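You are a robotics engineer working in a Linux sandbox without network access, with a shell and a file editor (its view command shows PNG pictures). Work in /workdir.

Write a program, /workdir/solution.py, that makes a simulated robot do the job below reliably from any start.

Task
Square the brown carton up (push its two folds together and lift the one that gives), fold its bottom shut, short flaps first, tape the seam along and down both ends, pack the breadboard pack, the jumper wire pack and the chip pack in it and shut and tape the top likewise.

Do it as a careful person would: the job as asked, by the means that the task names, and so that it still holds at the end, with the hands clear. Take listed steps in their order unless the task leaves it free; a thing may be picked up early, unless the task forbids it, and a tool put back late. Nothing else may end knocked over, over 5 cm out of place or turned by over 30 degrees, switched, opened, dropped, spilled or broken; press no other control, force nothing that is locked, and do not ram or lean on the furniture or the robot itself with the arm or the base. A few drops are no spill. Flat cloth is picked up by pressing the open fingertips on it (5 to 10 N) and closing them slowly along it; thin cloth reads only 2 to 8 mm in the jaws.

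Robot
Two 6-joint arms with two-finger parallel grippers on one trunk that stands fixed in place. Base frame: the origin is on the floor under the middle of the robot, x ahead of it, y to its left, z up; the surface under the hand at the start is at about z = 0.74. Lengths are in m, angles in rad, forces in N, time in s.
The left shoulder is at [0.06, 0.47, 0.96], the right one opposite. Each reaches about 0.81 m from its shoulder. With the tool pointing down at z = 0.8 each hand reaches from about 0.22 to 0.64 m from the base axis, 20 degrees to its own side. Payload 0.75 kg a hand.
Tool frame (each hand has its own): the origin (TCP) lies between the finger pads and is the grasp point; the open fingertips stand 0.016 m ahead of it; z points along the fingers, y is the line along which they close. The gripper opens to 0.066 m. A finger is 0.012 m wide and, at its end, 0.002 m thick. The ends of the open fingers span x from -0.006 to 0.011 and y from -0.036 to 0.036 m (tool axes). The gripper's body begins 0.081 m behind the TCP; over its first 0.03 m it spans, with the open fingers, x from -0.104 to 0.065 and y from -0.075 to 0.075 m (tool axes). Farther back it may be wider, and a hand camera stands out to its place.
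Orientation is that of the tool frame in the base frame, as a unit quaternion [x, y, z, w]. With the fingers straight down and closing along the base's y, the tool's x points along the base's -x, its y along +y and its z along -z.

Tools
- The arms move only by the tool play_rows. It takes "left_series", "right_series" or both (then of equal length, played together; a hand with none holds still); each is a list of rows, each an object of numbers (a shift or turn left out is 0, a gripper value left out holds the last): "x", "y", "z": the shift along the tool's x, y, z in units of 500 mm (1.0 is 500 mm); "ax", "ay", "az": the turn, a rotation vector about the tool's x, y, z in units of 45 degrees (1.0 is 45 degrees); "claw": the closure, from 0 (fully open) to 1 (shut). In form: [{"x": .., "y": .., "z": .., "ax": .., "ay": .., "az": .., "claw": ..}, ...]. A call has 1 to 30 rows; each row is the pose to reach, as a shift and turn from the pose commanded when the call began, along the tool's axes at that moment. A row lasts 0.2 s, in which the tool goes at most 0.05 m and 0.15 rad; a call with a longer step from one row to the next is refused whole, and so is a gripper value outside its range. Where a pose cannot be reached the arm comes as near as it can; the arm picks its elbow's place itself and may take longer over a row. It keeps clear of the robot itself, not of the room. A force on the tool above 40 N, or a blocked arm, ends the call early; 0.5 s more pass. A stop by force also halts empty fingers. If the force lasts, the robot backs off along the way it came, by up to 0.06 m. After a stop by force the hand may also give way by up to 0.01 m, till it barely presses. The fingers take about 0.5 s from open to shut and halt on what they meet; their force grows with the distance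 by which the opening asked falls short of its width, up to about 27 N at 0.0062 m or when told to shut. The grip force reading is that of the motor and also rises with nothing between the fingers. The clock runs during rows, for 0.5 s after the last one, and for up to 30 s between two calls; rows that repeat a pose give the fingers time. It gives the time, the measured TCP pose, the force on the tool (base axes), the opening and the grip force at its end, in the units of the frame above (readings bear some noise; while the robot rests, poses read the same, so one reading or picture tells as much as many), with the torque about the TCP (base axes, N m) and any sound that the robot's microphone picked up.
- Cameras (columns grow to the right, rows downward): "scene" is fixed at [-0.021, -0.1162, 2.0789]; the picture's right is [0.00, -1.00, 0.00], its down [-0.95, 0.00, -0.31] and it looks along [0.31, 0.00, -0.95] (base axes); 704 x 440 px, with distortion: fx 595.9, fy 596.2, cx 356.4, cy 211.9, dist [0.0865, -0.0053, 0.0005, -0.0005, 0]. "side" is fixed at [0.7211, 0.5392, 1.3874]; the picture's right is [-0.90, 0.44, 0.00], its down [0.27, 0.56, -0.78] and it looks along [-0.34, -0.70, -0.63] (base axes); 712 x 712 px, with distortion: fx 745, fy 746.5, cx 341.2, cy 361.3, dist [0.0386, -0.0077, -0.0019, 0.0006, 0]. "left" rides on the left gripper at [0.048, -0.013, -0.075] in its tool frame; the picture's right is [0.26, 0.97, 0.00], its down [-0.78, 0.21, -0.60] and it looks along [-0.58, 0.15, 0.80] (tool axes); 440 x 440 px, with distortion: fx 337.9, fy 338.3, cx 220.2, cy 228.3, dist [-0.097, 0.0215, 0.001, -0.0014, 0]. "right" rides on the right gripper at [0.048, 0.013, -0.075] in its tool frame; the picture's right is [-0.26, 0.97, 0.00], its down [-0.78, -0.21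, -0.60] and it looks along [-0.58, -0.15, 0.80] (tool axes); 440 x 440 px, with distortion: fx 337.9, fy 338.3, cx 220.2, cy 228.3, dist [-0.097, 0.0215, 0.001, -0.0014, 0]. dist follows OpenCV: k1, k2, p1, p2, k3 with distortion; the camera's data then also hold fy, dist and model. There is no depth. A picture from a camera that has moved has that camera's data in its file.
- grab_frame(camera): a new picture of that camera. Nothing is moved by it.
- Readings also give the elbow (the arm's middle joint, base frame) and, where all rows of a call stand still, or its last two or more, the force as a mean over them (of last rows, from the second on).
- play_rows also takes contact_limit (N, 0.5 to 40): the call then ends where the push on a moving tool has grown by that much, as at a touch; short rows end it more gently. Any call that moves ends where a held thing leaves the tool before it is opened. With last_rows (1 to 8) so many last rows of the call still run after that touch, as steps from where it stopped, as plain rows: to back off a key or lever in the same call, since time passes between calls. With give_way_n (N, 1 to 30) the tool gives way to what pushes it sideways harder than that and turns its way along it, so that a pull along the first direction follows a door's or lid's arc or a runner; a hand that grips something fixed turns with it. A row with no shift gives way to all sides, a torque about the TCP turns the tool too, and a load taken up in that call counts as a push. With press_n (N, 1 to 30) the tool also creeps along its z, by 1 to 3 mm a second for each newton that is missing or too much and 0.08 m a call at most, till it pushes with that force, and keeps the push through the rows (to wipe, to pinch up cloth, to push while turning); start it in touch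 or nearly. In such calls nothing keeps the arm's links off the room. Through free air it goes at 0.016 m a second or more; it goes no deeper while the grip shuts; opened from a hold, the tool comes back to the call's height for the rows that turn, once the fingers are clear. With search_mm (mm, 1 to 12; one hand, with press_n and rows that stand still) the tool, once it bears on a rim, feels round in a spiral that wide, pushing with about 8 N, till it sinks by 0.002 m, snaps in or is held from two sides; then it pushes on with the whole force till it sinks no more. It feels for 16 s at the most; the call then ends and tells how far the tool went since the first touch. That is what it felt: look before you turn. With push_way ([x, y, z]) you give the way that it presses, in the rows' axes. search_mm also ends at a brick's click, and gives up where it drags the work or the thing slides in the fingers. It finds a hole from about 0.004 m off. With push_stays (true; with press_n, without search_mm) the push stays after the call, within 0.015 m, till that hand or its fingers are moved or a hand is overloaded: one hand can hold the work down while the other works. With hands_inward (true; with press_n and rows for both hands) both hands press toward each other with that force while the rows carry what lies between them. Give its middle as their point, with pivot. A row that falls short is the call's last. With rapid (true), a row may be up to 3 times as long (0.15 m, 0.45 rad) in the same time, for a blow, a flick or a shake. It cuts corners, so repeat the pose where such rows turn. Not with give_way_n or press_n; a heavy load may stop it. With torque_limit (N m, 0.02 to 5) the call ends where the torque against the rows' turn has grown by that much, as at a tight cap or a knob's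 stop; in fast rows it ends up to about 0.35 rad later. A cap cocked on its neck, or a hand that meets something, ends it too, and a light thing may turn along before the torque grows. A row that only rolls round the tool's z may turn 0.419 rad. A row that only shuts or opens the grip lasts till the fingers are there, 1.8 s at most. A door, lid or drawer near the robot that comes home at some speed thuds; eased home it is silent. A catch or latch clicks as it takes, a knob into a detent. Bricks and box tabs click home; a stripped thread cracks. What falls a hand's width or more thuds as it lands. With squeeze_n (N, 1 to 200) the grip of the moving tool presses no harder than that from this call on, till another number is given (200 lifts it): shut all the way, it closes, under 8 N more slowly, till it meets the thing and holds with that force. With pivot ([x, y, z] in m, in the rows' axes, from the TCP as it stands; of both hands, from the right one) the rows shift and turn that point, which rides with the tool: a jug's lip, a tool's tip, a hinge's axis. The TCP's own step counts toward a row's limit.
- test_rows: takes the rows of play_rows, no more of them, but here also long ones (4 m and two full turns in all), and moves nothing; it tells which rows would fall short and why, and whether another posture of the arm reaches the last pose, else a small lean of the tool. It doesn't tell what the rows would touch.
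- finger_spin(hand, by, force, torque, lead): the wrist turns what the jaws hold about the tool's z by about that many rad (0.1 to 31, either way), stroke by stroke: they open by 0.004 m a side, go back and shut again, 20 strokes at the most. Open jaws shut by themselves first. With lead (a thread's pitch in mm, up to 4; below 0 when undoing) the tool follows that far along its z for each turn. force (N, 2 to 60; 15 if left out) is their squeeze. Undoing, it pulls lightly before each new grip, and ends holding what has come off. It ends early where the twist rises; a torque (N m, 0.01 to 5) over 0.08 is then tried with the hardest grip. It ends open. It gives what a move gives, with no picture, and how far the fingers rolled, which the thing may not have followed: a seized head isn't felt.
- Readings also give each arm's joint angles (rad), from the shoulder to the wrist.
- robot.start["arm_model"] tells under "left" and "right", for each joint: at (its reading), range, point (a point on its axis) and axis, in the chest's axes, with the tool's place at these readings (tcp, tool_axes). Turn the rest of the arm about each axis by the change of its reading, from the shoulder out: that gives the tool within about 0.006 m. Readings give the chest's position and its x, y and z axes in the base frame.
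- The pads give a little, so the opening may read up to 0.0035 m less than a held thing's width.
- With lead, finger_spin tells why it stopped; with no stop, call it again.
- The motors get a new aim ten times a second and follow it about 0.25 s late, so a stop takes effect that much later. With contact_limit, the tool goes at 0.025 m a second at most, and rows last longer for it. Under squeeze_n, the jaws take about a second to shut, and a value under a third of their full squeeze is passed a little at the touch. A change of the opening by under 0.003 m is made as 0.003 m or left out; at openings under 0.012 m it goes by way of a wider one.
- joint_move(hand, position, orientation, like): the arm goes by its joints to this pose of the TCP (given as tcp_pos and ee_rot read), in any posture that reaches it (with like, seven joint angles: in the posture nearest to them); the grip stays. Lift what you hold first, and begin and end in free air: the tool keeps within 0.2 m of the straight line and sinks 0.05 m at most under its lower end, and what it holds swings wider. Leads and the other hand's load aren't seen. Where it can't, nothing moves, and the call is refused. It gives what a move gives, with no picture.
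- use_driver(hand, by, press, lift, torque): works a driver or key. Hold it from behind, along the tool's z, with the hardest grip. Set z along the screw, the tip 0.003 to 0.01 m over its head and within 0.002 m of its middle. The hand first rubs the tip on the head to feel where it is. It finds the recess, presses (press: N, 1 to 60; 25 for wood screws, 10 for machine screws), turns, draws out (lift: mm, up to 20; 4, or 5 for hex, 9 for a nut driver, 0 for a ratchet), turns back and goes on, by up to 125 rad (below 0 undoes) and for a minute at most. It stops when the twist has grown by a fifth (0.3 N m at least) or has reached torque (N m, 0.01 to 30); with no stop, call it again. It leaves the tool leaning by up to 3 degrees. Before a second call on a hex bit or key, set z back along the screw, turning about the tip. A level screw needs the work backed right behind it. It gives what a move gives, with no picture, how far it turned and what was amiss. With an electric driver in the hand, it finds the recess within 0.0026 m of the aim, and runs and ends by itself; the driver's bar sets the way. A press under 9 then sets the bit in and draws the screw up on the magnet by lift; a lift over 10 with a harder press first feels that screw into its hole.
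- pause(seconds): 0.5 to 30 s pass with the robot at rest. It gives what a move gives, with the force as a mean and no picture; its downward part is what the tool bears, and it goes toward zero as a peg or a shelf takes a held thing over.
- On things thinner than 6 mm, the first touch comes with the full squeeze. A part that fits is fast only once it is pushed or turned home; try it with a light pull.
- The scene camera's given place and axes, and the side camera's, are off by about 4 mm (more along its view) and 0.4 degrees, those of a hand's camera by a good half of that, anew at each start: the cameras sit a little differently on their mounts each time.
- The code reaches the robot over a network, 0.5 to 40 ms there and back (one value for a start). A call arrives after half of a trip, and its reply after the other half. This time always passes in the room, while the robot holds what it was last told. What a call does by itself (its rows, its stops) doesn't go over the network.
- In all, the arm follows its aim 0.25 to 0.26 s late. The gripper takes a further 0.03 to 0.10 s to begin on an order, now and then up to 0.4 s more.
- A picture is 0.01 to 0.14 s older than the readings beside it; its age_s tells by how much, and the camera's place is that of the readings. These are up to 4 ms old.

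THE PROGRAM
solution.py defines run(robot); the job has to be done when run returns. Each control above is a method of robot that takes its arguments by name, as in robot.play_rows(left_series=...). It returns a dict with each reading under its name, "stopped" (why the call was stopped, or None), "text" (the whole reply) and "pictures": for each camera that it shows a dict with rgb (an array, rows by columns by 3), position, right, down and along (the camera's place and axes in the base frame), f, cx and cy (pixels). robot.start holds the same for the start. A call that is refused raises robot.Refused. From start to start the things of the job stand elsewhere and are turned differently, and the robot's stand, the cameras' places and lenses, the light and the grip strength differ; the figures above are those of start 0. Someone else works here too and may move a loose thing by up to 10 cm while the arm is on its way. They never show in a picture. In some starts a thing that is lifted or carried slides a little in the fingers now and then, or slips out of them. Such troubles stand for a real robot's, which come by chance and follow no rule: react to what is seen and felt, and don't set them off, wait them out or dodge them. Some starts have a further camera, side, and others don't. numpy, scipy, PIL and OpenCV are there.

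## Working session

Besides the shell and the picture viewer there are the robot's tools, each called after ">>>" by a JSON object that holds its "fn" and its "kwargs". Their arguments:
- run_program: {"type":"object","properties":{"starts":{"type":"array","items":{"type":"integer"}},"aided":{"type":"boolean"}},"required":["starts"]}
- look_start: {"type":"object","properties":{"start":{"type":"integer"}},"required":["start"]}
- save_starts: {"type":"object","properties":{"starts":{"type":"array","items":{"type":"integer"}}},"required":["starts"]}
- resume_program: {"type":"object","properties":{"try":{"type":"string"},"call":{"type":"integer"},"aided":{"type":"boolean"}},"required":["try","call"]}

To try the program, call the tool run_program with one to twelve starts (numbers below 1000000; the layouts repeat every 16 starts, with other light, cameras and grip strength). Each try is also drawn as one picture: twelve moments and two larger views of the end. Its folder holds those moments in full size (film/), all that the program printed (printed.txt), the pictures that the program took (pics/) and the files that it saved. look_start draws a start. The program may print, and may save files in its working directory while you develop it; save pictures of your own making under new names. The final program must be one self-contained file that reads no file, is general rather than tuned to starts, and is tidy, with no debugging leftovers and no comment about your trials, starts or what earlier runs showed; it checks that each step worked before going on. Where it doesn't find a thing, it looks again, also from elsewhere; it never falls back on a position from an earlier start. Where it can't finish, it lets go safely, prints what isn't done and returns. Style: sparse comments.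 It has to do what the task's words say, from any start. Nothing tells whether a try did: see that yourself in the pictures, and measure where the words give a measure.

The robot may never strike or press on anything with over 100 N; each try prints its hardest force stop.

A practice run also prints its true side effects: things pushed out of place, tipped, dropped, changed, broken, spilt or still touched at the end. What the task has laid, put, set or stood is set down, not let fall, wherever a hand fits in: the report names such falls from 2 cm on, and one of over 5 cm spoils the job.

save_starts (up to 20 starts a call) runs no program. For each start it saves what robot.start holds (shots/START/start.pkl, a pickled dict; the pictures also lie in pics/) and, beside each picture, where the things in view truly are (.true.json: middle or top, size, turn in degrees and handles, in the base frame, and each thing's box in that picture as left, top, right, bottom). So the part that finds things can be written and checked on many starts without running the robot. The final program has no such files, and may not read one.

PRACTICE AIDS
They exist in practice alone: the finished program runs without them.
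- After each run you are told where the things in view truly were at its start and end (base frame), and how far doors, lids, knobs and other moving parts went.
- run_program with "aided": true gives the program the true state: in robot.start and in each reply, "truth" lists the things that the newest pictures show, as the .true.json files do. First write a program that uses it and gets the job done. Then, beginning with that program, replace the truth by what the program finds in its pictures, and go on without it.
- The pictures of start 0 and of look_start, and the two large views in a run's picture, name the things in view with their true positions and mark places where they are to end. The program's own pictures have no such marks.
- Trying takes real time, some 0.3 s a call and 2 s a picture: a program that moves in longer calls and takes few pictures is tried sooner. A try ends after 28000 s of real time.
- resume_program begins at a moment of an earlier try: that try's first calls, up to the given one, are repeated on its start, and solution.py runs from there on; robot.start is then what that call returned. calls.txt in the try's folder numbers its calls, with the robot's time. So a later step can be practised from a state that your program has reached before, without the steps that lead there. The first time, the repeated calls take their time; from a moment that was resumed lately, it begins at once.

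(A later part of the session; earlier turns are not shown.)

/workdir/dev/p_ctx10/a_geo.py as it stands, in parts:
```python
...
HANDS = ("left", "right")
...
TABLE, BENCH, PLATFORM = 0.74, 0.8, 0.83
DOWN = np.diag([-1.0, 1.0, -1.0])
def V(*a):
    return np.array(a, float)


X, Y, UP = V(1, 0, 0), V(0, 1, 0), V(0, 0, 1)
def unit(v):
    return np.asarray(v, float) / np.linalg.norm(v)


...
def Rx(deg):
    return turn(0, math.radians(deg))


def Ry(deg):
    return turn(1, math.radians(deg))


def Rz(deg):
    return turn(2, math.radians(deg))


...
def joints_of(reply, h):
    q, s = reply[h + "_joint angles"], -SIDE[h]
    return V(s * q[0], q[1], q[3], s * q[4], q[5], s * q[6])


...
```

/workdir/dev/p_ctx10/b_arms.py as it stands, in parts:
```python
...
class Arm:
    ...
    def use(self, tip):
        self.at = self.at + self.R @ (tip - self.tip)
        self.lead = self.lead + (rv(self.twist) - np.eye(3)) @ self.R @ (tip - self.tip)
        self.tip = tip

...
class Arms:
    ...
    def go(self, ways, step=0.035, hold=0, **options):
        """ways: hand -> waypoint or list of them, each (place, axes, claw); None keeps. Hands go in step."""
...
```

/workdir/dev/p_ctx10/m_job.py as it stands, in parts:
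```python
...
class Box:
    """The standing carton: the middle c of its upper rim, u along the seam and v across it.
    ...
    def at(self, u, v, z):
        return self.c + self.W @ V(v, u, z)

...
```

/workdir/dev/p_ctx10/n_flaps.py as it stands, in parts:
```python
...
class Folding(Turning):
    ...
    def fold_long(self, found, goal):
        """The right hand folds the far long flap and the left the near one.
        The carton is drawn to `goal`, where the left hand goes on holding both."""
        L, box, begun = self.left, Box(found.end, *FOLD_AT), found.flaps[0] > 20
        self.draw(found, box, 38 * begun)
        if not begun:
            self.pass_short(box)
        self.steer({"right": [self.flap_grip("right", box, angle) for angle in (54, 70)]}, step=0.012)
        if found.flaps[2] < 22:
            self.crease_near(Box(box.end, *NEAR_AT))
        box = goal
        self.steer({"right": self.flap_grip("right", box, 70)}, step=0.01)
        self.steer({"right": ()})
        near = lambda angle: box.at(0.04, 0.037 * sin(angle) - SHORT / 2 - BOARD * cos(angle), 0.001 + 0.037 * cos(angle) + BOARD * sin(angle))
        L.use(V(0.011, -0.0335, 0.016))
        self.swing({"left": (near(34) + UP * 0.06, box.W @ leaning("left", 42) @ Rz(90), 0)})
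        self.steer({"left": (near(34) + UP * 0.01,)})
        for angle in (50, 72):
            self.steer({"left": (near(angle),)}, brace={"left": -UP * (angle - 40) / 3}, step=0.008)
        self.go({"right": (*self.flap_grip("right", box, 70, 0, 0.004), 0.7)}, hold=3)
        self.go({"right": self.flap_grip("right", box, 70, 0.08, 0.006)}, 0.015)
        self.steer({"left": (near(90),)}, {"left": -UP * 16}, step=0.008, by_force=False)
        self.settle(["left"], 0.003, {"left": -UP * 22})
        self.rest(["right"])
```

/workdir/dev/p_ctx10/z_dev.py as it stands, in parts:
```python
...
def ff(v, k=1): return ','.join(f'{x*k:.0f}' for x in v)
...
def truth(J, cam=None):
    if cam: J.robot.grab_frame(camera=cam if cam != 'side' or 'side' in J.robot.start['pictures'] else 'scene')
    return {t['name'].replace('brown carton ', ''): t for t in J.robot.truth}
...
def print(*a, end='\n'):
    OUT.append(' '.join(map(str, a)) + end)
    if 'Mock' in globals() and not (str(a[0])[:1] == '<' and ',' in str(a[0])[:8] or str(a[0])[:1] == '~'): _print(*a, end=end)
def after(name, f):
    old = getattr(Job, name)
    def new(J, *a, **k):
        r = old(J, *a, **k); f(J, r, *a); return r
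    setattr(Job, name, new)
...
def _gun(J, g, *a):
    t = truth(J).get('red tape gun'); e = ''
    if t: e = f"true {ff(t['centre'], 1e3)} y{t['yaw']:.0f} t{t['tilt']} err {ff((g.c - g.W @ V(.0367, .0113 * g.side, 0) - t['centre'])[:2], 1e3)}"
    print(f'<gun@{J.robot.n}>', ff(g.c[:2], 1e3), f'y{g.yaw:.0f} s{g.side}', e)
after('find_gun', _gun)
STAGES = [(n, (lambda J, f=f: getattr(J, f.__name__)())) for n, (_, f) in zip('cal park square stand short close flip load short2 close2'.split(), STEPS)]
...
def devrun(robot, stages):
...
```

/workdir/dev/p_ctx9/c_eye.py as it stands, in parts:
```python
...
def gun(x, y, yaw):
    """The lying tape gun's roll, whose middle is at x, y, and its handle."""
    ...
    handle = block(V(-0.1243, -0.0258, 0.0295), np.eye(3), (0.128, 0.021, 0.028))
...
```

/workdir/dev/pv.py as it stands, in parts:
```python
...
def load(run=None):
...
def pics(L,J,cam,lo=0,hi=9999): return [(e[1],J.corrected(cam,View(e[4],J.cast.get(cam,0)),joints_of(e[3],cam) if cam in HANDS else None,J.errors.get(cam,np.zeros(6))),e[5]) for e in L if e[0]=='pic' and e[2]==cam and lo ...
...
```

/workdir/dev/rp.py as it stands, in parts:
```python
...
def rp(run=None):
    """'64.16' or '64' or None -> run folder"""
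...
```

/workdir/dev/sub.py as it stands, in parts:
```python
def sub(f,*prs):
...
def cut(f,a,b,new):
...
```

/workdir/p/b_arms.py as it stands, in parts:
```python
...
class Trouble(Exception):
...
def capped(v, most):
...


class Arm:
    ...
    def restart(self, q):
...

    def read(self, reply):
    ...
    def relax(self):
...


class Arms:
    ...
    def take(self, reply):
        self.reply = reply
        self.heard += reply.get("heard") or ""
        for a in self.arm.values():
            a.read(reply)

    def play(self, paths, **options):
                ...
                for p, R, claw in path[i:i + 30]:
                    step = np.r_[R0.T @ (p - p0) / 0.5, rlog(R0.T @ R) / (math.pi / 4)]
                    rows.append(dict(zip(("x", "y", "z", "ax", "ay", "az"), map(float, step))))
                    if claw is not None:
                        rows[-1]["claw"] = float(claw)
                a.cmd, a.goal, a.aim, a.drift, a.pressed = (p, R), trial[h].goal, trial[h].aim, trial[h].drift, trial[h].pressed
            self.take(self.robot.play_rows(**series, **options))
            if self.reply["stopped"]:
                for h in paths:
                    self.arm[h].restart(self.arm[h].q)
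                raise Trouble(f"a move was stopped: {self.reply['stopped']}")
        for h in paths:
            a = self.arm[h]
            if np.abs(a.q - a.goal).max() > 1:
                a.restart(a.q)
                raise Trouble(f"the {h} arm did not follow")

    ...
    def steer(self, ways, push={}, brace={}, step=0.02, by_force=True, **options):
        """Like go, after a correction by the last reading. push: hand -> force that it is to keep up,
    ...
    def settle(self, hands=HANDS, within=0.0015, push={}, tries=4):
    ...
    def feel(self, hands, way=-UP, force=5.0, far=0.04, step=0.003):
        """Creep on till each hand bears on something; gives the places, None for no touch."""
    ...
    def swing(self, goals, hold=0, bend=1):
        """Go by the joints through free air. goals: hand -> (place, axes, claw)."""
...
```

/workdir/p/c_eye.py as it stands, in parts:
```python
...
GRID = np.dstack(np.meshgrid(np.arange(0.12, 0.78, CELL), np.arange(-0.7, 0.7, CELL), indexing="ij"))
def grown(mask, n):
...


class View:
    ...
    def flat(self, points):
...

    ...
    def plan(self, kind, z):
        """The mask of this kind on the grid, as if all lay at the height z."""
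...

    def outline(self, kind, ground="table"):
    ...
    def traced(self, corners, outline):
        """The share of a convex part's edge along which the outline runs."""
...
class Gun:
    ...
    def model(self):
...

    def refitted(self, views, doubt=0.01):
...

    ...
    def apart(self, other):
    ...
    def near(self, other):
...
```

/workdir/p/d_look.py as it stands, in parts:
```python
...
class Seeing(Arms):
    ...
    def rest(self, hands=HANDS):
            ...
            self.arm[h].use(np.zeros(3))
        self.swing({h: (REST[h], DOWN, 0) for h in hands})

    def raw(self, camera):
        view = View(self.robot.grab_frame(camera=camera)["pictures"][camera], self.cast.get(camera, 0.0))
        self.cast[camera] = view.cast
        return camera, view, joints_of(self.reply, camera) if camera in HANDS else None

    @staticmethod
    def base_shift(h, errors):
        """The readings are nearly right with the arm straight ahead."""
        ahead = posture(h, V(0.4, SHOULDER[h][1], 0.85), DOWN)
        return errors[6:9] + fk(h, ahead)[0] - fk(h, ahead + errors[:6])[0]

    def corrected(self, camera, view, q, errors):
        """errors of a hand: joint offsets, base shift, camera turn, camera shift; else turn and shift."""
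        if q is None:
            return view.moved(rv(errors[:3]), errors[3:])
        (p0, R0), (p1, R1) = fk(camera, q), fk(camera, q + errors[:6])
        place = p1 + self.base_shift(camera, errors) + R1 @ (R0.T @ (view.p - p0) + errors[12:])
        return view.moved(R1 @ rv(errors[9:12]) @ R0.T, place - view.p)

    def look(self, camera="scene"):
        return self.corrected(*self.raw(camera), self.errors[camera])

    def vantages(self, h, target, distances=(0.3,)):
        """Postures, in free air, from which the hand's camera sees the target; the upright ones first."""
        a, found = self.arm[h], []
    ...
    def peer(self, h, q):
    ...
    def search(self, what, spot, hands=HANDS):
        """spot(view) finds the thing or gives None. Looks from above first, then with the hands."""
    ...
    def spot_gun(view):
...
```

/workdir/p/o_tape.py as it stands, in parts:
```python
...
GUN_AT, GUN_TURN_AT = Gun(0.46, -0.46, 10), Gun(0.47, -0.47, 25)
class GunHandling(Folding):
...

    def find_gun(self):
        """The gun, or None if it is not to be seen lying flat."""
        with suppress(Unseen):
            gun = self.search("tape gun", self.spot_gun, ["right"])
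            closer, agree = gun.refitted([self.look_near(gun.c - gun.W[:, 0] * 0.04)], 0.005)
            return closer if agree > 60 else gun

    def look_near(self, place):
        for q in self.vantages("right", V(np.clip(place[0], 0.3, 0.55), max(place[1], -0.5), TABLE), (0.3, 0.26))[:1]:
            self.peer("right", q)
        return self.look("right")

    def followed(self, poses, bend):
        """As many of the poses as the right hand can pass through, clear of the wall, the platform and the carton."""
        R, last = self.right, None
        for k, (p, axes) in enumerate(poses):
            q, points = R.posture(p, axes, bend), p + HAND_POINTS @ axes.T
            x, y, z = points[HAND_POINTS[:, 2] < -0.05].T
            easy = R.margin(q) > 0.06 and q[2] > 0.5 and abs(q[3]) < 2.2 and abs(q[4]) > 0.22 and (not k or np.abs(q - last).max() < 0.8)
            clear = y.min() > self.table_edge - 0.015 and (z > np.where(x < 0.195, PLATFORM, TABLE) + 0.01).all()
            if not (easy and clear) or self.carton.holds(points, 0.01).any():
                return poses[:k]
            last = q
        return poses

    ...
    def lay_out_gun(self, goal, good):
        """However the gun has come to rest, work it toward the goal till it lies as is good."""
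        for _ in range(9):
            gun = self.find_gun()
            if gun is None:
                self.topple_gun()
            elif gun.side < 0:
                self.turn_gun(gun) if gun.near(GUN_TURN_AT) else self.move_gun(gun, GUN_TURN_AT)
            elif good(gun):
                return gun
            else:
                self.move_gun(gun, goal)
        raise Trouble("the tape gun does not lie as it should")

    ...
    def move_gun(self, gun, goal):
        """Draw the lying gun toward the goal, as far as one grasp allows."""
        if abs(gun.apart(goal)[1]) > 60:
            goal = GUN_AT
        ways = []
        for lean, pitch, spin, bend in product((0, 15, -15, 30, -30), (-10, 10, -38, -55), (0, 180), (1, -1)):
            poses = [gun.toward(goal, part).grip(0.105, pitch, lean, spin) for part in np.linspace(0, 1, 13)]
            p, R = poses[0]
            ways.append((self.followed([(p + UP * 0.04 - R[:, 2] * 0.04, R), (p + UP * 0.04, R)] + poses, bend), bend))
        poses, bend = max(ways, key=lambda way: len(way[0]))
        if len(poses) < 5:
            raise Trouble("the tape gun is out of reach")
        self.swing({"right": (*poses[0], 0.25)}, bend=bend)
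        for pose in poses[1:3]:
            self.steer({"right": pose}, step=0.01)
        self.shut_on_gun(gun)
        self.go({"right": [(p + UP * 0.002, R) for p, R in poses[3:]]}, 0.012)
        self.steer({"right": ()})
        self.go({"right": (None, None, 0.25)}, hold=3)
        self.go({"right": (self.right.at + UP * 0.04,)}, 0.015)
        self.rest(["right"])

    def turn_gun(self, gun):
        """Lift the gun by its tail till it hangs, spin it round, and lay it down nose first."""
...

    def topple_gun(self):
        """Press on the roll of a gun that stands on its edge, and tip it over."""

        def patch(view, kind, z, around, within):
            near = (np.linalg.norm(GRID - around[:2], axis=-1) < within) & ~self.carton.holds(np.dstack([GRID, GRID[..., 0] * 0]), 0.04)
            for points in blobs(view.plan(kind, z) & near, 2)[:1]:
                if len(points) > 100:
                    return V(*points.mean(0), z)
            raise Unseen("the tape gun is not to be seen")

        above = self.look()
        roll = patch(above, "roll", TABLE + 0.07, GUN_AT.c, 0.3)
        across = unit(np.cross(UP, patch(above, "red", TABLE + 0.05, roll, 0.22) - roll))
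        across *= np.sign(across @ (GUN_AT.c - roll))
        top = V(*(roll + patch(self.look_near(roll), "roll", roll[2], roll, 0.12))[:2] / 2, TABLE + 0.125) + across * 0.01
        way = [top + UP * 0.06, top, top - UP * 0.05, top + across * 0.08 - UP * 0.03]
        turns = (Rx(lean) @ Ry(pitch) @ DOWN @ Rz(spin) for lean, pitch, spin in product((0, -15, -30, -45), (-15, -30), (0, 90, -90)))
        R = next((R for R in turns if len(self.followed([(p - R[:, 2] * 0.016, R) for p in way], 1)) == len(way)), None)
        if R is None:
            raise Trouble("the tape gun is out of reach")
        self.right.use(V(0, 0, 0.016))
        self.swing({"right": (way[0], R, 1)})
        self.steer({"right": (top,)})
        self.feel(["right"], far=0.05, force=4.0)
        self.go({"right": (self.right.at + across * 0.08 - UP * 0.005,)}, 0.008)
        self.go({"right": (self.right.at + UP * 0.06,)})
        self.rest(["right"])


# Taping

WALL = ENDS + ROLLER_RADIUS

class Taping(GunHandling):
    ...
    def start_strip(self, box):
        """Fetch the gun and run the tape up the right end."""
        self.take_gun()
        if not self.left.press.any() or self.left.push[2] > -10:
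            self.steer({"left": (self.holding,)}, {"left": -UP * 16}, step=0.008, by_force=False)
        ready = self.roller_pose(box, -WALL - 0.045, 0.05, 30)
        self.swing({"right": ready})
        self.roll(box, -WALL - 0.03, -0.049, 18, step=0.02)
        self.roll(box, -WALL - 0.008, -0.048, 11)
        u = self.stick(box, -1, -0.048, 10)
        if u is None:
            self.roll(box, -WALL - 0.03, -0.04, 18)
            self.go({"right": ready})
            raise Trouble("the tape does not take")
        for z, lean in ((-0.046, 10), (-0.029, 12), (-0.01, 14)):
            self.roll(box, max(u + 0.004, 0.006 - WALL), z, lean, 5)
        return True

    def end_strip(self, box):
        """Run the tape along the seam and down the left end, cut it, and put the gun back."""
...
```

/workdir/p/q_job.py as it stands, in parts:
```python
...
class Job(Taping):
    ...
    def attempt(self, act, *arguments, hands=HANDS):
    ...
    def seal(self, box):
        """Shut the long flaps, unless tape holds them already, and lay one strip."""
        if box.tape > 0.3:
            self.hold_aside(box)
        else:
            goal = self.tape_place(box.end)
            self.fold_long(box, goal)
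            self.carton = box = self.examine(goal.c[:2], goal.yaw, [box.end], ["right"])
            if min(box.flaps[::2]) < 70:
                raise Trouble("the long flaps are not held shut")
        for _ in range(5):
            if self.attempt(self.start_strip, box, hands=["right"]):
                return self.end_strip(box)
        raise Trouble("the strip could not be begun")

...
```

```bash
cd /workdir && cat > /tmp/e1.py <<'EOF'
exec(open('dev/sub.py').read())
sub('p/o_tape.py','''        if not self.left.press.any() or self.left.push[2] > -10:
            self.steer({"left": (self.holding,)}, {"left": -UP * 16}, step=0.008, by_force=False)
''','')
sub('p/n_flaps.py','''        self.steer({"left": (near(90),)}, {"left": -UP * 16}, step=0.008, by_force=False)
        self.settle(["left"], 0.003, {"left": -UP * 22})
        self.rest(["right"])''','''        self.hold_down(near(90))
        self.rest(["right"])

    def hold_down(self, *pose):
        self.steer({"left": pose}, {"left": -UP * 16}, step=0.008, by_force=False)
        self.settle(["left"], 0.003, {"left": -UP * 22})''')
sub('p/q_job.py','''        for _ in range(5):
            if self.attempt(self.start_strip, box, hands=["right"]):
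                return self.end_strip(box)
''','''        holding = self.left.at, self.left.R
        for _ in range(5):
            if self.attempt(self.start_strip, box, hands=["right"]):
                return self.end_strip(box)
            self.hold_down(*holding)
''')
sub('p/b_arms.py','''                for h in paths:
                    self.arm[h].restart(self.arm[h].q)
''','''                for a in self.arm.values():
                    a.restart(a.q)
''')
sub('p/z_dev.py','''    print(f'<gun@{J.robot.n}>', ff(g.c[:2], 1e3), f'y{g.yaw:.0f} s{g.side}', e)''','''    print(f'<gun@{J.robot.n}>', g and (ff(g.c[:2], 1e3), f'y{g.yaw:.0f} s{g.side}'), e)''',
'''y{t['yaw']:.0f} t{t['tilt']} err {ff((g.c - g.W @ V(.0367, .0113 * g.side, 0) - t['centre'])[:2], 1e3)}"''','''y{t['yaw']:.0f} t{t['tilt']} err {g and ff((g.c - g.W @ V(.0367, .0113 * g.side, 0) - t['centre'])[:2], 1e3)}"''')
EOF
python3 /tmp/e1.py; cat mk; cat > dev/x7.py <<'EOF'
def drops(J):
    J.table_edge=-0.628; box=J.carton=Box('bottom',.346,-.119,33,90,90,90,90,90); J.gun_home=None
    def note(s): t=truth(J,'scene').get('red tape gun'); print('NOTE',s,J.robot.n,t and (t['centre'],t['yaw'],t['tilt']))
    J.rest(['right'])
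    g=J.lay_out_gun(GUN_TURN_AT,GUN_TURN_AT.near); note('laid')
    J.turn_gun(g); note('turned')
    g=J.lay_out_gun(GUN_AT,GUN_AT.near); note('back')
def run(robot): devrun(robot,[('drops',drops)])
EOF
./mk dev/x7.py 65.16 274 drops
```

```text
#!/usr/bin/env python3
# mk EXPERIMENT.py [RUN MARK [AS]]: build a dev solution.py, optionally resuming at a mark of a run
import sys,glob,pickle,base64,zlib
a=sys.argv[1:]; res=None
if len(a)>1:
    exec(open('/workdir/dev/rp.py').read()); R=rp(a[1]); n,st=pickle.load(open(R+'/marks.pkl','rb'))[a[2]]
    res=(a[-1],n,base64.b64encode(zlib.compress(st)).decode()); print('resume',R.split('/')[-1],n)
s=''.join(open(f).read() for f in sorted(glob.glob('/workdir/p/*.py')))+f'RESUME={res!r}\n'+open(a[0]).read()
open('/workdir/solution.py','w').write(s)
resume 065_start16 274
```

>>> {"fn": "resume_program", "kwargs": {"try": "065_start16", "call": 274, "aided": true}}

```text
start 16: the program ran to its end; ended at 392 s after 4 calls; force stops 0; side effects: kit carton back bottom is still touched; kit carton front bottom is still touched; kit gun is still touched; picture: runs/066_start16/film.png
truly, at the start (base frame, m): brown carton middle [0.324, -0.124, 0.742], turned -102.0 degrees; breadboard pack middle [0.595, 0.119, 0.75], turned -38.0 degrees; brown carton inside top [0.28, -0.115, 0.813], turned -102.0 degrees; jumper wire pack middle [0.418, 0.076, 0.753], turned 91.0 degrees; chip pack middle [0.516, -0.049, 0.752], turned 68.0 degrees; brown carton back top flap middle [0.379, -0.279, 0.751], turned to 0.0 degrees (shut 90.0, open 0.0); brown carton back wall middle [0.295, -0.261, 0.751], turned to 178.0 degrees (shut 90.0, open 0.0); brown carton front top flap middle [0.408, -0.142, 0.742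], turned to 0.0 degrees (shut 90.0, open 0.0); red tape gun middle [0.428, -0.483, 0.769], turned 2.0 degrees; brown carton left top flap middle [0.411, -0.112, 0.748], turned to 0.0 degrees (shut 90.0, open 0.0); brown carton back bottom flap middle [0.21, -0.243, 0.751], turned to 0.0 degrees (shut 90.0, open 0.0); brown carton left bottom flap middle [0.25, -0.077, 0.748], turned to 0.0 degrees (shut 90.0, open 0.0); brown carton left wall middle [0.33, -0.094, 0.748], turned to 2.0 degrees (shut 90.0, open 0.0); brown carton front bottom flap middle [0.24, -0.106, 0.742], turned to 0.0 degrees (shut 90.0, open 0.0); carton leaflet middle [0.781, -0.237, 0.873], turned -96.0 degrees
truly, at the end (base frame, m): brown carton middle [0.284, -0.156, 0.861], turned -57.0 degrees; breadboard pack middle [0.373, 0.563, 0.81], turned 0.0 degrees; brown carton inside top [0.344, -0.117, 0.906], turned -57.0 degrees; jumper wire pack middle [0.375, 0.476, 0.813], turned -180.0 degrees; chip pack middle [0.375, 0.391, 0.812], turned -180.0 degrees; brown carton left bottom flap middle [0.309, -0.064, 0.908], turned to 90.0 degrees (shut 90.0, open 0.0); brown carton front bottom flap middle [0.314, -0.137, 0.912], turned to 90.3 degrees (shut 90.0, open 0.0); brown carton back bottom flap middle [0.377, -0.102, 0.912], turned to 90.3 degrees (shut 90.0, open 0.0); brown carton left wall middle [0.29, -0.034, 0.861], turned to 87.8 degrees (shut 90.0, open 0.0); brown carton back wall middle [0.407, -0.083, 0.861], turned to 92.2 degrees (shut 90.0, open 0.0); brown carton right bottom flap middle [0.382, -0.174, 0.908], turned to 90.0 degrees (shut 90.0, open 0.0); red tape gun middle [0.278, -0.428, 0.821], turned -6.0 degrees; brown carton left top flap middle [0.29, -0.034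, 0.779], turned to 0.0 degrees (shut 90.0, open 0.0); brown carton front top flap middle [0.282, -0.157, 0.775], turned to -2.6 degrees (shut 90.0, open 0.0)
truly, parts that move: brown carton back top flap turns from 90 (shut) to 0 (open) degrees: 0 at the start, 0 to 4.4 on the way, 4.4 at the end; brown carton back wall turns from 90 (shut) to 0 (open) degrees: 178 at the start, 92.2 to 178 on the way, 92.2 at the end; brown carton front top flap turns from 90 (shut) to 0 (open) degrees: 0 at the start, -2.6 to 0 on the way, -2.6 at the end; brown carton left top flap turns from 90 (shut) to 0 (open) degrees: 0 at the start, 0 to 0 on the way, 0 at the end; brown carton back bottom flap turns from 90 (shut) to 0 (open) degrees: 0 at the start, 0 to 90.3 on the way, 90.3 at the end; brown carton left bottom flap turns from 90 (shut) to 0 (open) degrees: 0 at the start, 0 to 90 on the way, 90 at the end; brown carton left wall turns from 90 (shut) to 0 (open) degrees: 2 at the start, 2 to 87.8 on the way, 87.8 at the end; brown carton front bottom flap turns from 90 (shut) to 0 (open) degrees: 0 at the start, 0 to 90.3 on the way, 90.3 at the end
EXC Trouble('the tape gun is out of reach') [('drops', 1887), ('lay_out_gun', 1433), ('move_gun', 1479)] call 278
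```

```bash
cd /workdir && cat runs/066_start16/dev.txt; cat runs/065_start16/dev.txt | cut -c1-200; tail -30 runs/065_start16/calls.txt | cut -c1-150; tail -8 runs/066_start16/calls.txt | cut -c1-150
```

```text
== drops 274
<gun@278> ('312,-431', 'y8 s1') true 278,-428,821 y-6 t49 err -0,-19
EXC Trouble('the tape gun is out of reach') [('drops', 1887), ('lay_out_gun', 1433), ('move_gun', 1479)] call 278
== drops 257
<gun@260> 465,-472 y2 s1 true 428,-483,769 y2 t0 err 1,-1
STOP@270 stopped in row 6 (right hand): the held thing left the tool; the comma
Trying again: a move was stopped: stopped in row 6 (right hand): the held thing left the tool; the commanded pose is now the measured one.
!!@270 a move was stopped: stopped in row 6 (right hand): the held thing left [('<lambda>', 1823), ('take_gun', 1426), ('swing', 370)]
Trying again: the tape gun is not to be seen.
!!@285 the tape gun is not to be seen [('<lambda>', 1823), ('take_gun', 1409), ('find_gun', 1365), ('search', 728)]
Trying again: the tape gun is not to be seen.
!!@299 the tape gun is not to be seen [('<lambda>', 1823), ('take_gun', 1409), ('find_gun', 1365), ('search', 728)]
Trying again: the tape gun is not to be seen.
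!!@313 the tape gun is not to be seen [('<lambda>', 1823), ('take_gun', 1409), ('find_gun', 1365), ('search', 728)]
gave up
287 401.8 s joint_move
288 402.5 s play_rows
289 402.6 s grab_frame
290 405.2 s play_rows
291 405.2 s grab_frame
292 405.5 s grab_frame
293 407.9 s play_rows
294 408.0 s grab_frame
295 408.1 s grab_frame
296 410.3 s play_rows
297 410.3 s grab_frame
298 410.4 s grab_frame
299 412.9 s play_rows
300 414.2 s play_rows
301 415.2 s joint_move
302 415.9 s play_rows
303 415.9 s grab_frame
304 418.6 s play_rows
305 418.6 s grab_frame
306 418.9 s grab_frame
307 421.3 s play_rows
308 421.3 s grab_frame
309 421.4 s grab_frame
310 423.7 s play_rows
311 423.7 s grab_frame
312 423.8 s grab_frame
313 426.3 s play_rows
314 427.8 s play_rows
315 428.8 s joint_move
316 429.5 s play_rows
271 385.4 s play_rows
272 386.5 s play_rows
273 387.8 s joint_move
274 389.1 s play_rows
275 389.8 s play_rows
276 389.8 s grab_frame
277 391.9 s play_rows
278 391.9 s grab_frame
```

View /workdir/runs/066_start16/film.png

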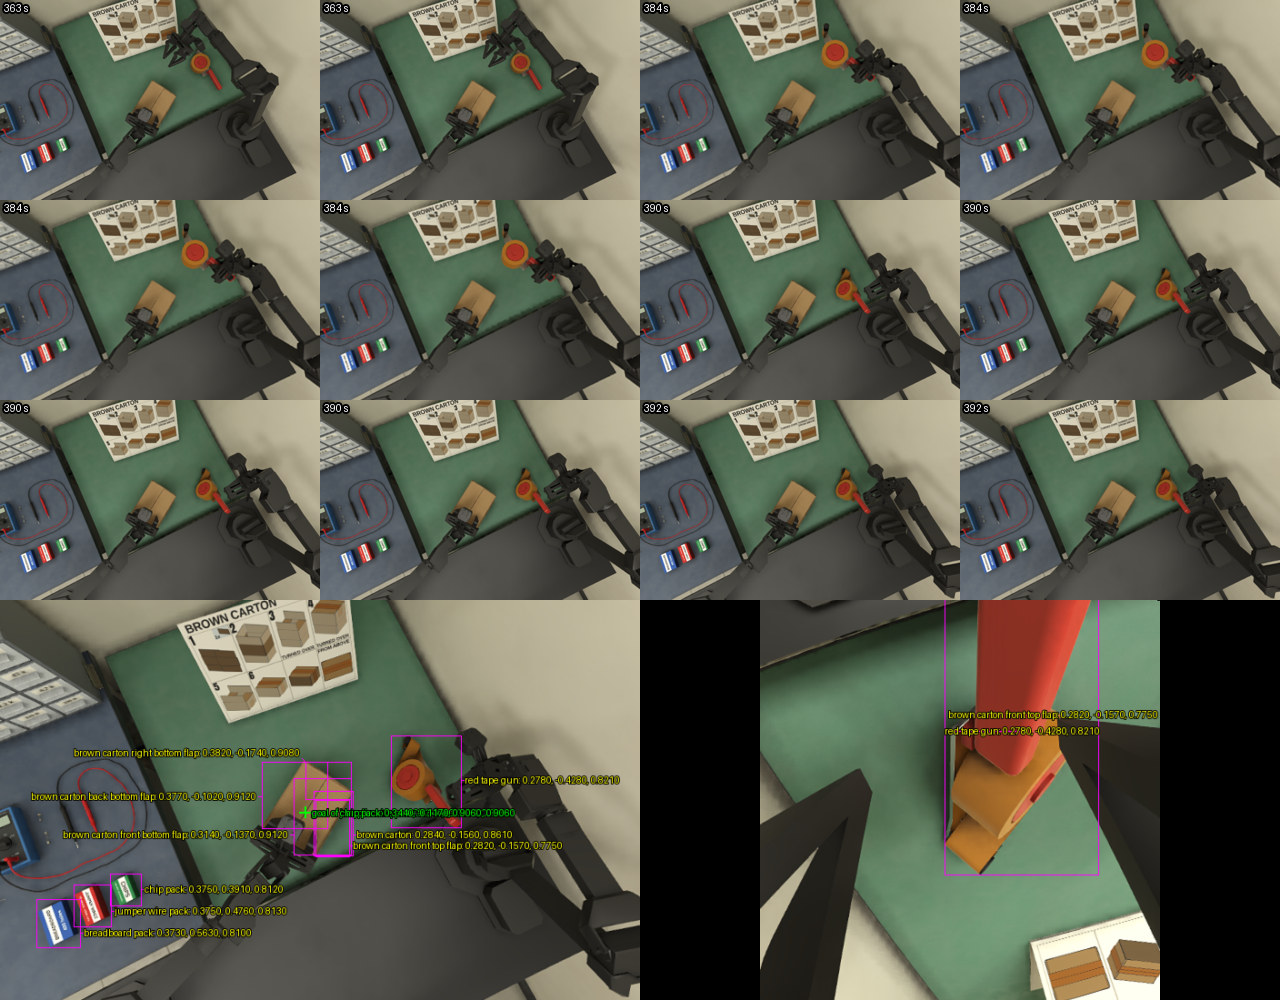

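```bash
cd /workdir && cat dev/pv.py dev/env.py dev/rp.py; sed -n 1,30p dev/packs2.py
```

```text
# helpers to inspect logged pictures: exec this; R, L(og), J (state), views(cam)
import pickle,sys,io
exec(open('/workdir/dev/env.py').read())
exec(open('/workdir/dev/rp.py').read())
def load(run=None):
    R=rp(run)
    L=pickle.load(open(R+'/log.pkl','rb')); M=pickle.load(open(R+'/marks.pkl','rb'))
    J=Job.__new__(Job); J.__dict__.update(_U(io.BytesIO(list(M.values())[-1][1])).load()); return L,J
def pics(L,J,cam,lo=0,hi=9999): return [(e[1],J.corrected(cam,View(e[4],J.cast.get(cam,0)),joints_of(e[3],cam) if cam in HANDS else None,J.errors.get(cam,np.zeros(6))),e[5]) for e in L if e[0]=='pic' and e[2]==cam and lo<=e[1]<=hi]
def show(v,model=None,kinds=(),ground='table'):
    im=np.clip(v.rgb[...,::-1],0,255).astype(np.uint8).copy()
    for k in kinds:
        o=v.outline(k,ground)
        for p in v.pixels(v.p+np.c_[o,np.ones(len(o))]@v.R.T): cv2.circle(im,tuple(map(int,p)),0,(255,0,255))
    for parts in (model or {}).values():
        for b in parts: cv2.polylines(im,[cv2.convexHull((v.pixels(b)*16).astype(np.int32))],True,(0,255,255),1,cv2.LINE_AA,4)
    return im
def save(ims,h=440): cv2.imwrite('/workdir/v/m.png',np.hstack([cv2.resize(i,(i.shape[1]*h//i.shape[0],h),interpolation=cv2.INTER_AREA) for i in ims]))
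def view_at(a,n):
    L,J=load(a); M={int(k):v[1] for k,v in pickle.load(open(rp(a)+'/marks.pkl','rb')).items() if k.isdigit()}
    e=[e for e in L if e[0]=='pic' and e[1]==n][0]; st=_U(io.BytesIO(M[max(k for k in M if k<n)])).load(); cam=e[2]
    J.__dict__.update(st)
    return J,J.corrected(cam,View(e[4],st['cast'].get(cam,0)),joints_of(e[3],cam) if cam in HANDS else None,J.errors[cam]),{t['name']:t for t in e[5]}
from scipy.optimize import least_squares
import glob,os
exec(''.join(open(f).read() for f in sorted(glob.glob('/workdir/p/*.py'))))
print=_print
import glob,os
def rp(run=None):
    """'64.16' or '64' or None -> run folder"""
    run=run or os.environ.get('RUN')
    if not run: return sorted(glob.glob('/workdir/runs/*'),key=os.path.getmtime)[-1]
    r,_,s=str(run).partition('.')
    return sorted(glob.glob('/workdir/runs/%03d_start%s'%(int(r),s or '*')))[-1]
# pack detector on logged pictures: packs2.py cam run...
exec(open('/workdir/dev/pv.py').read())
import time
def states(R):
    M=pickle.load(open(R+'/marks.pkl','rb')); return {int(k):v[1] for k,v in M.items() if k.isdigit()}
cams=sys.argv[1].split(','); E=[]; t0=time.time(); n=0
for a in sys.argv[2:]:
    L,J=load(a); M=states(rp(a)); lastT={}
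    for e in L:
        if e[0]!='pic' or e[2] not in cams or e[1]<44: continue
        k=max(k for k in M if k<e[1]); st=_U(io.BytesIO(M[k])).load(); cam=e[2]
        v=J.corrected(cam,View(e[4],st['cast'].get(cam,0)),joints_of(e[3],cam) if cam in HANDS else None,J.errors[cam]); T={t['name']:t for t in e[5]}
        key=(cam,*[tuple(T[x]['centre']) for x in PACKS if x in T],tuple(np.round(e[3]['left_tcp_pos'],2)))
        if key in lastT: continue
        lastT[key]=1
        for name in PACKS:
            t=T.get(name); c=V(*t['centre']) if t else None
            if t and (c[2]>0.82 or 0.757<c[2]<0.8): continue
            px=v.pixels(c[None])[0] if t else None; vis=t and 10<px[0]<v.rgb.shape[1]-10 and 10<px[1]<v.rgb.shape[0]-10
            p=J.spot_pack(name,v); n+=1
            near=t and cam=='left' and np.linalg.norm(v.p-c)<0.2
            if p is None:
                if vis and (near or cam=='scene'): print(a,e[1],cam,name[:4],'MISS',ff(c,1e3),ff(px))
            elif not t: print(a,e[1],cam,name[:4],'GHOST',ff(p.middle,1e3))
            else:
                d=(np.linalg.norm(p.middle-c)*1e3,abs(wrapped(p.yaw-t['yaw']))); E.append(d)
                if d[0]>5 or d[1]>3: print(a,e[1],cam,name[:4],'BAD',ff(p.middle-c,1e3),f'{d[1]:.0f}',ff(px),near)
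print(len(E),np.percentile(E,[50,90,100],axis=0).T,(time.time()-t0)/n)
```

```bash
cd /workdir && cat > dev/guns2.py <<'EOF'
exec(open('/workdir/dev/pv.py').read())
for a in sys.argv[1:]:
    L,J=load(a); M={int(k):v[1] for k,v in pickle.load(open(rp(a)+'/marks.pkl','rb')).items() if k.isdigit()}
    P=[e for e in L if e[0]=='pic']
    import re
    ns=[int(x) for x in re.findall(r'<gun@(\d+)>',open(rp(a)+'/dev.txt').read())]
    if not ns: ns=[e[1] for e in P if e[2]=='right' and e[1]>44 and any(t['name']=='red tape gun' for t in e[5]) and e[3]['right_tcp_pos'][1]<-0.33 and e[3]['right_width']>0.06]
    for n in ns:
        e0=[e for e in P if e[2]=='scene' and e[1]<n][-1]; e1=[e for e in P if e[1]==n][0]
        vs=[J.corrected(e[2],View(e[4],J.cast.get(e[2],0)),joints_of(e[3],e[2]) if e[2] in HANDS else None,J.errors[e[2]]) for e in (e0,e1)]
        g=J.spot_gun(vs[0]); t=[t for t in e1[5] if t['name']=='red tape gun'][0]
        if g is None: print(a,n,'none'); continue
        c,ag=g.refitted([vs[1]],0.005)
        sh=lambda g,v:[round(v.traced(p[0],v.outline(k)),2) for k,p in g.model().items()]
        print(a,n,t['tilt'],ff(e1[3]['right_tcp_pos'],1e3),'scene',ff(sh(g,vs[0]),100),'close',ff(sh(c,vs[1]),100),ag,'apart',ff([g.apart(c)[0]*1e3,g.apart(c)[1]]))
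EOF
python3 dev/guns2.py 66.16 65.16 64.16 64.17 64.18 64.19 2>&1 | tail -40
```

```text
66.16 278 49 224,-470,938 scene 50,34 close 2,0 5 apart 3,-1
65.16 260 0 368,-460,945 scene 70,87 close 21,48 196 apart 2,-0
64.16 261 0 370,-460,946 scene 72,87 close 26,49 196 apart 2,-0
64.16 265 0 384,-508,809 scene 69,41 close 2,0 3 apart 2,-0
64.16 314 0 467,-356,1051 scene 69,76 close 0,0 0 apart 0,0
64.17 298 0 509,-467,947 scene 73,88 close 50,56 405 apart 2,0
64.17 302 0 476,-538,811 scene 70,38 close 4,0 12 apart 3,-0
64.18 255 0 397,-464,947 scene 53,30 close 48,57 398 apart 2,0
64.18 259 0 368,-534,816 scene 73,41 close 7,4 24 apart 2,-1
64.18 319 0 404,-466,947 scene 58,30 close 48,56 407 apart 1,0
64.18 323 0 374,-536,815 scene 68,42 close 7,4 33 apart 1,-1
64.18 388 0 418,-470,947 scene 60,20 close 49,56 431 apart 1,0
64.18 392 0 388,-539,815 scene 64,42 close 7,3 27 apart 1,-0
64.18 699 0 390,-542,815 scene 70,41 close 8,3 40 apart 1,-0
64.19 258 0 440,-449,935 scene 62,87 close 26,64 292 apart 2,0
64.19 262 none
64.19 321 0 449,-450,935 scene 58,87 close 27,66 308 apart 1,0
64.19 325 0 498,-462,815 scene 59,21 close 5,0 20 apart 3,-0
64.19 655 0 503,-462,816 scene 61,23 close 1,0 4 apart 3,-0
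64.19 705 0 396,-341,1054 scene 58,87 close 0,0 0 apart 0,0
64.19 714 0 457,-454,935 scene 56,87 close 27,66 331 apart 2,0
64.19 718 none
64.19 774 0 464,-458,935 scene 63,86 close 27,62 328 apart 2,0
64.19 778 none
64.19 837 0 469,-460,935 scene 56,88 close 27,59 329 apart 2,0
64.19 841 0 515,-472,814 scene 55,26 close 2,1 7 apart 4,-1
```

```bash
cd /workdir && cat > /tmp/e1.py <<'EOF'
exec(open('dev/sub.py').read())
cut('p/o_tape.py','''    def find_gun(self):''','''    def followed(''','''    def find_gun(self):
        """The gun, or None unless two views agree that it lies flat."""
        with suppress(Unseen):
            gun = self.search("tape gun", self.spot_gun, ["right"])
            x, y, z = gun.c - gun.W[:, 0] * 0.04
            for q in self.vantages("right", V(np.clip(x, 0.3, 0.55), max(y, -0.5), z), (0.3, 0.26))[:1]:
                self.peer("right", q)
            gun, agree = gun.refitted([self.look("right")], 0.005)
            if agree > 60:
                return gun
            self.rest(["right"])

''')
sub('p/o_tape.py','''            gun = self.find_gun()
            if gun is None:
                self.topple_gun()''','''            gun = self.find_gun() or self.find_gun()
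            if gun is None:
                self.nudge_gun()''',
'''        if len(poses) < 5:
            raise Trouble("the tape gun is out of reach")''','''        if len(poses) < 5:
            return self.nudge_gun()''')
cut('p/o_tape.py','''    def topple_gun(self):''','''

# Taping''','''    def nudge_gun(self):
        """Feel along the line of sight for the gun's roll, press on it and draw it aside, so that it falls flat."""
        self.rest(["right"])
        roll, ray, handle = self.search("tape gun", self.spot_roll, ["right"])
        toward, across = capped((GUN_AT.c - roll) * (1, 1, 0) / 0.1, 1), np.cross(UP, handle)
        aside = unit(toward + across * np.copysign(1, across @ toward))
        line = [roll + ray * (z - roll[2]) / ray[2] for z in np.arange(1.04, 0.765, -0.02)]
        passed = lambda R, way: self.followed([(p - R[:, 2] * 0.016, R) for p in way], 1)
        R = max((Rx(lean) @ Ry(pitch) @ DOWN @ Rz(spin) for lean, pitch, spin in product((0, -15, -30, -45), (-10, -30), (0, 90, -90))),
                key=lambda R: len(passed(R, line)))
        last = len(passed(R, line)) - 1
        if last < 4:
            raise Trouble("the tape gun is out of reach")
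        first = 6 * (last > 8)
        self.right.use(V(0, 0, 0.016))
        self.swing({"right": (line[0], R, 1)})
        self.steer({"right": (line[first],)})
        touch = self.feel(["right"], ray, 4.0, np.linalg.norm(line[last] - line[first]), 0.005)["right"]
        if touch is not None:
            for part in range(len(passed(R, [touch + aside * 0.02 * k for k in range(5)]))):
                self.steer({"right": (touch + aside * 0.02 * part,)}, {"right": -UP * 8}, step=0.008, by_force=False)
        self.right.relax()
        self.go({"right": (V(*self.right.at[:2], 1.04),)})
        self.rest(["right"])
''')
sub('p/d_look.py','''    @staticmethod
    def spot_pack(''','''    @staticmethod
    def spot_roll(view):
        """However the gun has come to rest: a point on the line of sight to its roll, that line, and the way to its handle."""
        z = TABLE + 0.06
        roll, red = view.plan("roll", z), view.plan("red", z) & (GRID[..., 1] < 0.1)
        bulk = ndimage.gaussian_filter((roll | red) * 1.0, 12) * (grown(red, 30) & grown(roll, 20))
        if bulk.max() > 0.5:
            middle = V(*GRID[bulk == bulk.max()][0], z)
            return middle, unit(middle - view.p), unit(V(*GRID[red].mean(0), z) - middle)

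    @staticmethod
    def spot_pack(''')
EOF
python3 /tmp/e1.py; cat > /tmp/t.py <<'EOF'
exec(open('/workdir/dev/pv.py').read())
for a in ('66.16','65.16','64.16','64.18'):
    L,J=load(a); seen=set()
    for cam in ('scene','right'):
      for n,v,T in pics(L,J,cam,250,330):
        t=[t for t in T if t['name']=='red tape gun']
        r=J.spot_roll(v)
        key=(cam,r and tuple(np.round(r[0],2)))
        if key in seen: continue
        seen.add(key)
        if t:
            t=t[0]; c=V(*t['centre']); h=V(*t['handles'][0]); ro=c+unit(c-h)*0.038
        print(a,n,cam,r and (ff(r[0],1e3),ff(r[1],100),ff(r[2],100)),t and ff(ro,1e3),t and r and ff(np.cross(r[1],np.cross(r[0]-ro,r[1])),1e3))
EOF
python3 /tmp/t.py
```

```text
66.16 276 scene ('306,-424,800', '6,-30,-95', '-95,-30,0') [] []
66.16 278 right ('278,-422,800', '43,21,-88', '-95,30,0') 307,-425,796 -22,6,-9
65.16 258 scene ('460,-464,800', '20,-32,-92', '-96,-28,0') 465,-475,769 2,-0,0
65.16 263 scene ('460,-466,800', '20,-33,-92', '-95,-30,0') 465,-475,769 2,-2,1
65.16 275 scene ('480,-636,800', '21,-46,-87', '-95,30,0') 479,-618,797 -1,-15,8
65.16 278 scene ('492,-628,800', '22,-45,-87', '-61,79,0') 479,-618,797 12,-8,7
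65.16 260 right ('458,-474,800', '46,-16,-87', '-99,-14,0') 465,-475,769 7,-4,4
65.16 264 right ('444,-478,800', '96,9,-26', '-98,-18,0') 465,-475,769 7,-1,23
65.16 277 right ('498,-652,800', '52,-59,-62', '-84,54,0') 479,-618,797 4,-17,20
65.16 280 right None [] []
64.16 258 scene ('460,-464,800', '20,-32,-92', '-96,-28,0') [] []
64.16 283 scene ('456,-530,800', '20,-38,-90', '-100,-8,0') 461,-541,769 1,-2,1
64.16 290 scene ('444,-496,800', '19,-35,-92', '-94,-35,0') [] []
64.16 318 scene ('454,-524,800', '19,-37,-91', '-98,-19,0') [] []
64.16 256 right None [] []
64.16 261 right ('458,-474,800', '46,-16,-87', '-99,-13,0') 465,-475,769 7,-4,4
64.16 265 right ('442,-480,800', '96,8,-26', '-100,-7,0') 465,-475,769 7,-3,23
64.18 252 scene ('442,-488,800', '22,-24,-94', '-84,-54,0') [] []
64.18 307 scene ('448,-490,800', '23,-24,-94', '-85,-52,0') 455,-499,769 0,1,-0
64.18 250 right None [] []
64.18 255 right ('434,-492,800', '15,-28,-95', '-89,-46,0') 450,-498,769 -11,-3,-1
64.18 259 right ('426,-506,800', '93,23,-28', '-96,-28,0') 450,-498,769 7,-1,22
64.18 319 right ('440,-494,800', '14,-27,-95', '-88,-47,0') 455,-499,769 -11,-4,-1
```

```bash
cd /workdir && cat > /tmp/e1.py <<'EOF'
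exec(open('dev/sub.py').read())
sub('p/o_tape.py','''line = [roll + ray * (z - roll[2]) / ray[2] for z''','''line = [roll + UP * 0.03 + ray * (z - roll[2] - 0.03) / ray[2] for z''')
sub('p/z_dev.py','''after('find_gun', _gun)''','''after('find_gun', _gun); after('nudge_gun', lambda J, *a: print('nudged', J.robot.n)); after('move_gun', lambda J, *a: print('moved', J.robot.n)); after('turn_gun', lambda J, *a: print('turned', J.robot.n))''')
EOF
python3 /tmp/e1.py; ./mk dev/x7.py 65.16 274 drops
```

```text
resume 065_start16 274
```

>>> {"fn": "resume_program", "kwargs": {"try": "065_start16", "call": 274, "aided": true}}

```text
start 16: the program ran to its end; ended at 439 s after 52 calls; force stops 0; side effects: kit carton back bottom is still touched; kit carton front bottom is still touched; kit gun is still touched; picture: runs/067_start16/film.png
truly, at the start (base frame, m): brown carton middle [0.324, -0.124, 0.742], turned -102.0 degrees; breadboard pack middle [0.595, 0.119, 0.75], turned -38.0 degrees; brown carton inside top [0.28, -0.115, 0.813], turned -102.0 degrees; jumper wire pack middle [0.418, 0.076, 0.753], turned 91.0 degrees; chip pack middle [0.516, -0.049, 0.752], turned 68.0 degrees; brown carton back top flap middle [0.379, -0.279, 0.751], turned to 0.0 degrees (shut 90.0, open 0.0); brown carton back wall middle [0.295, -0.261, 0.751], turned to 178.0 degrees (shut 90.0, open 0.0); brown carton front top flap middle [0.408, -0.142, 0.742], turned to 0.0 degrees (shut 90.0, open 0.0); red tape gun middle [0.428, -0.483, 0.769], turned 2.0 degrees; brown carton left top flap middle [0.411, -0.112, 0.748], turned to 0.0 degrees (shut 90.0, open 0.0); brown carton back bottom flap middle [0.21, -0.243, 0.751], turned to 0.0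 degrees (shut 90.0, open 0.0); brown carton left bottom flap middle [0.25, -0.077, 0.748], turned to 0.0 degrees (shut 90.0, open 0.0); brown carton left wall middle [0.33, -0.094, 0.748], turned to 2.0 degrees (shut 90.0, open 0.0); brown carton front bottom flap middle [0.24, -0.106, 0.742], turned to 0.0 degrees (shut 90.0, open 0.0); carton leaflet middle [0.781, -0.237, 0.873], turned -96.0 degrees
truly, at the end (base frame, m): brown carton middle [0.284, -0.155, 0.861], turned -57.0 degrees; breadboard pack middle [0.373, 0.563, 0.81], turned 0.0 degrees; brown carton inside top [0.344, -0.117, 0.906], turned -57.0 degrees; jumper wire pack middle [0.375, 0.476, 0.813], turned -180.0 degrees; chip pack middle [0.375, 0.391, 0.812], turned -180.0 degrees; brown carton left bottom flap middle [0.309, -0.064, 0.908], turned to 90.0 degrees (shut 90.0, open 0.0); brown carton front bottom flap middle [0.314, -0.136, 0.912], turned to 90.3 degrees (shut 90.0, open 0.0); brown carton back bottom flap middle [0.377, -0.101, 0.912], turned to 90.3 degrees (shut 90.0, open 0.0); brown carton left wall middle [0.291, -0.033, 0.861], turned to 87.9 degrees (shut 90.0, open 0.0); red tape gun middle [0.274, -0.477, 0.8], turned -57.0 degrees; brown carton back wall middle [0.407, -0.082, 0.861], turned to 92.1 degrees (shut 90.0, open 0.0); brown carton right bottom flap middle [0.382, -0.174, 0.908], turned to 90.0 degrees (shut 90.0, open 0.0); brown carton left top flap middle [0.291, -0.033, 0.779], turned to 0.0 degrees (shut 90.0, open 0.0); brown carton front top flap middle [0.282, -0.156, 0.775], turned to -2.7 degrees (shut 90.0, open 0.0)
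truly, parts that move: brown carton back top flap turns from 90 (shut) to 0 (open) degrees: 0 at the start, 0 to 0 on the way, 0 at the end; brown carton back wall turns from 90 (shut) to 0 (open) degrees: 178 at the start, 92.1 to 178 on the way, 92.1 at the end; brown carton front top flap turns from 90 (shut) to 0 (open) degrees: 0 at the start, -2.7 to 0 on the way, -2.7 at the end; brown carton left top flap turns from 90 (shut) to 0 (open) degrees: 0 at the start, 0 to 0 on the way, 0 at the end; brown carton back bottom flap turns from 90 (shut) to 0 (open) degrees: 0 at the start, 0 to 90.3 on the way, 90.3 at the end; brown carton left bottom flap turns from 90 (shut) to 0 (open) degrees: 0 at the start, 0 to 90 on the way, 90 at the end; brown carton left wall turns from 90 (shut) to 0 (open) degrees: 2 at the start, 2 to 87.9 on the way, 87.9 at the end; brown carton front bottom flap turns from 90 (shut) to 0 (open) degrees: 0 at the start, 0 to 90.3 on the way, 90.3 at the end
NOTE@324 right hand out of reach, approached as far as the arm can: row 5 (row 5: the arm would meet the robot's body; short by 0.003 m and 0.0 rad)
NOTE@325 right hand out of reach, approached as far as the arm can: row 3 (row 3: the arm would meet the robot's body; short by 0.006 m and 0.0 rad)
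EXC Trouble('the fingers missed the tape gun') [('drops', 1894), ('lay_out_gun', 1443), ('new', 1837), ('move_gun', 1493), ('shut_on_gun', 1429)] call
```

```bash
cd /workdir && cat runs/067*/dev.txt | cut -c1-200
```

```text
== drops 274
<gun@279> None true 278,-428,821 y-6 t49 err None
<gun@283> None true 278,-428,821 y-6 t49 err None
nudged 319
<gun@322> ('296,-499', 'y-49 s1') true 268,-480,800 y-52 t27 err -5,1
NOTE@324 right hand out of reach, approached as far as the arm can: row 5 (row 5: the arm would meet the robot's body; short by 0.003 m and 0.0 rad)
NOTE@325 right hand out of reach, approached as far as the arm can: row 3 (row 3: the arm would meet the robot's body; short by 0.006 m and 0.0 rad)
EXC Trouble('the fingers missed the tape gun') [('drops', 1894), ('lay_out_gun', 1443), ('new', 1837), ('move_gun', 1493), ('shut_on_gun', 1429)] call 326
```

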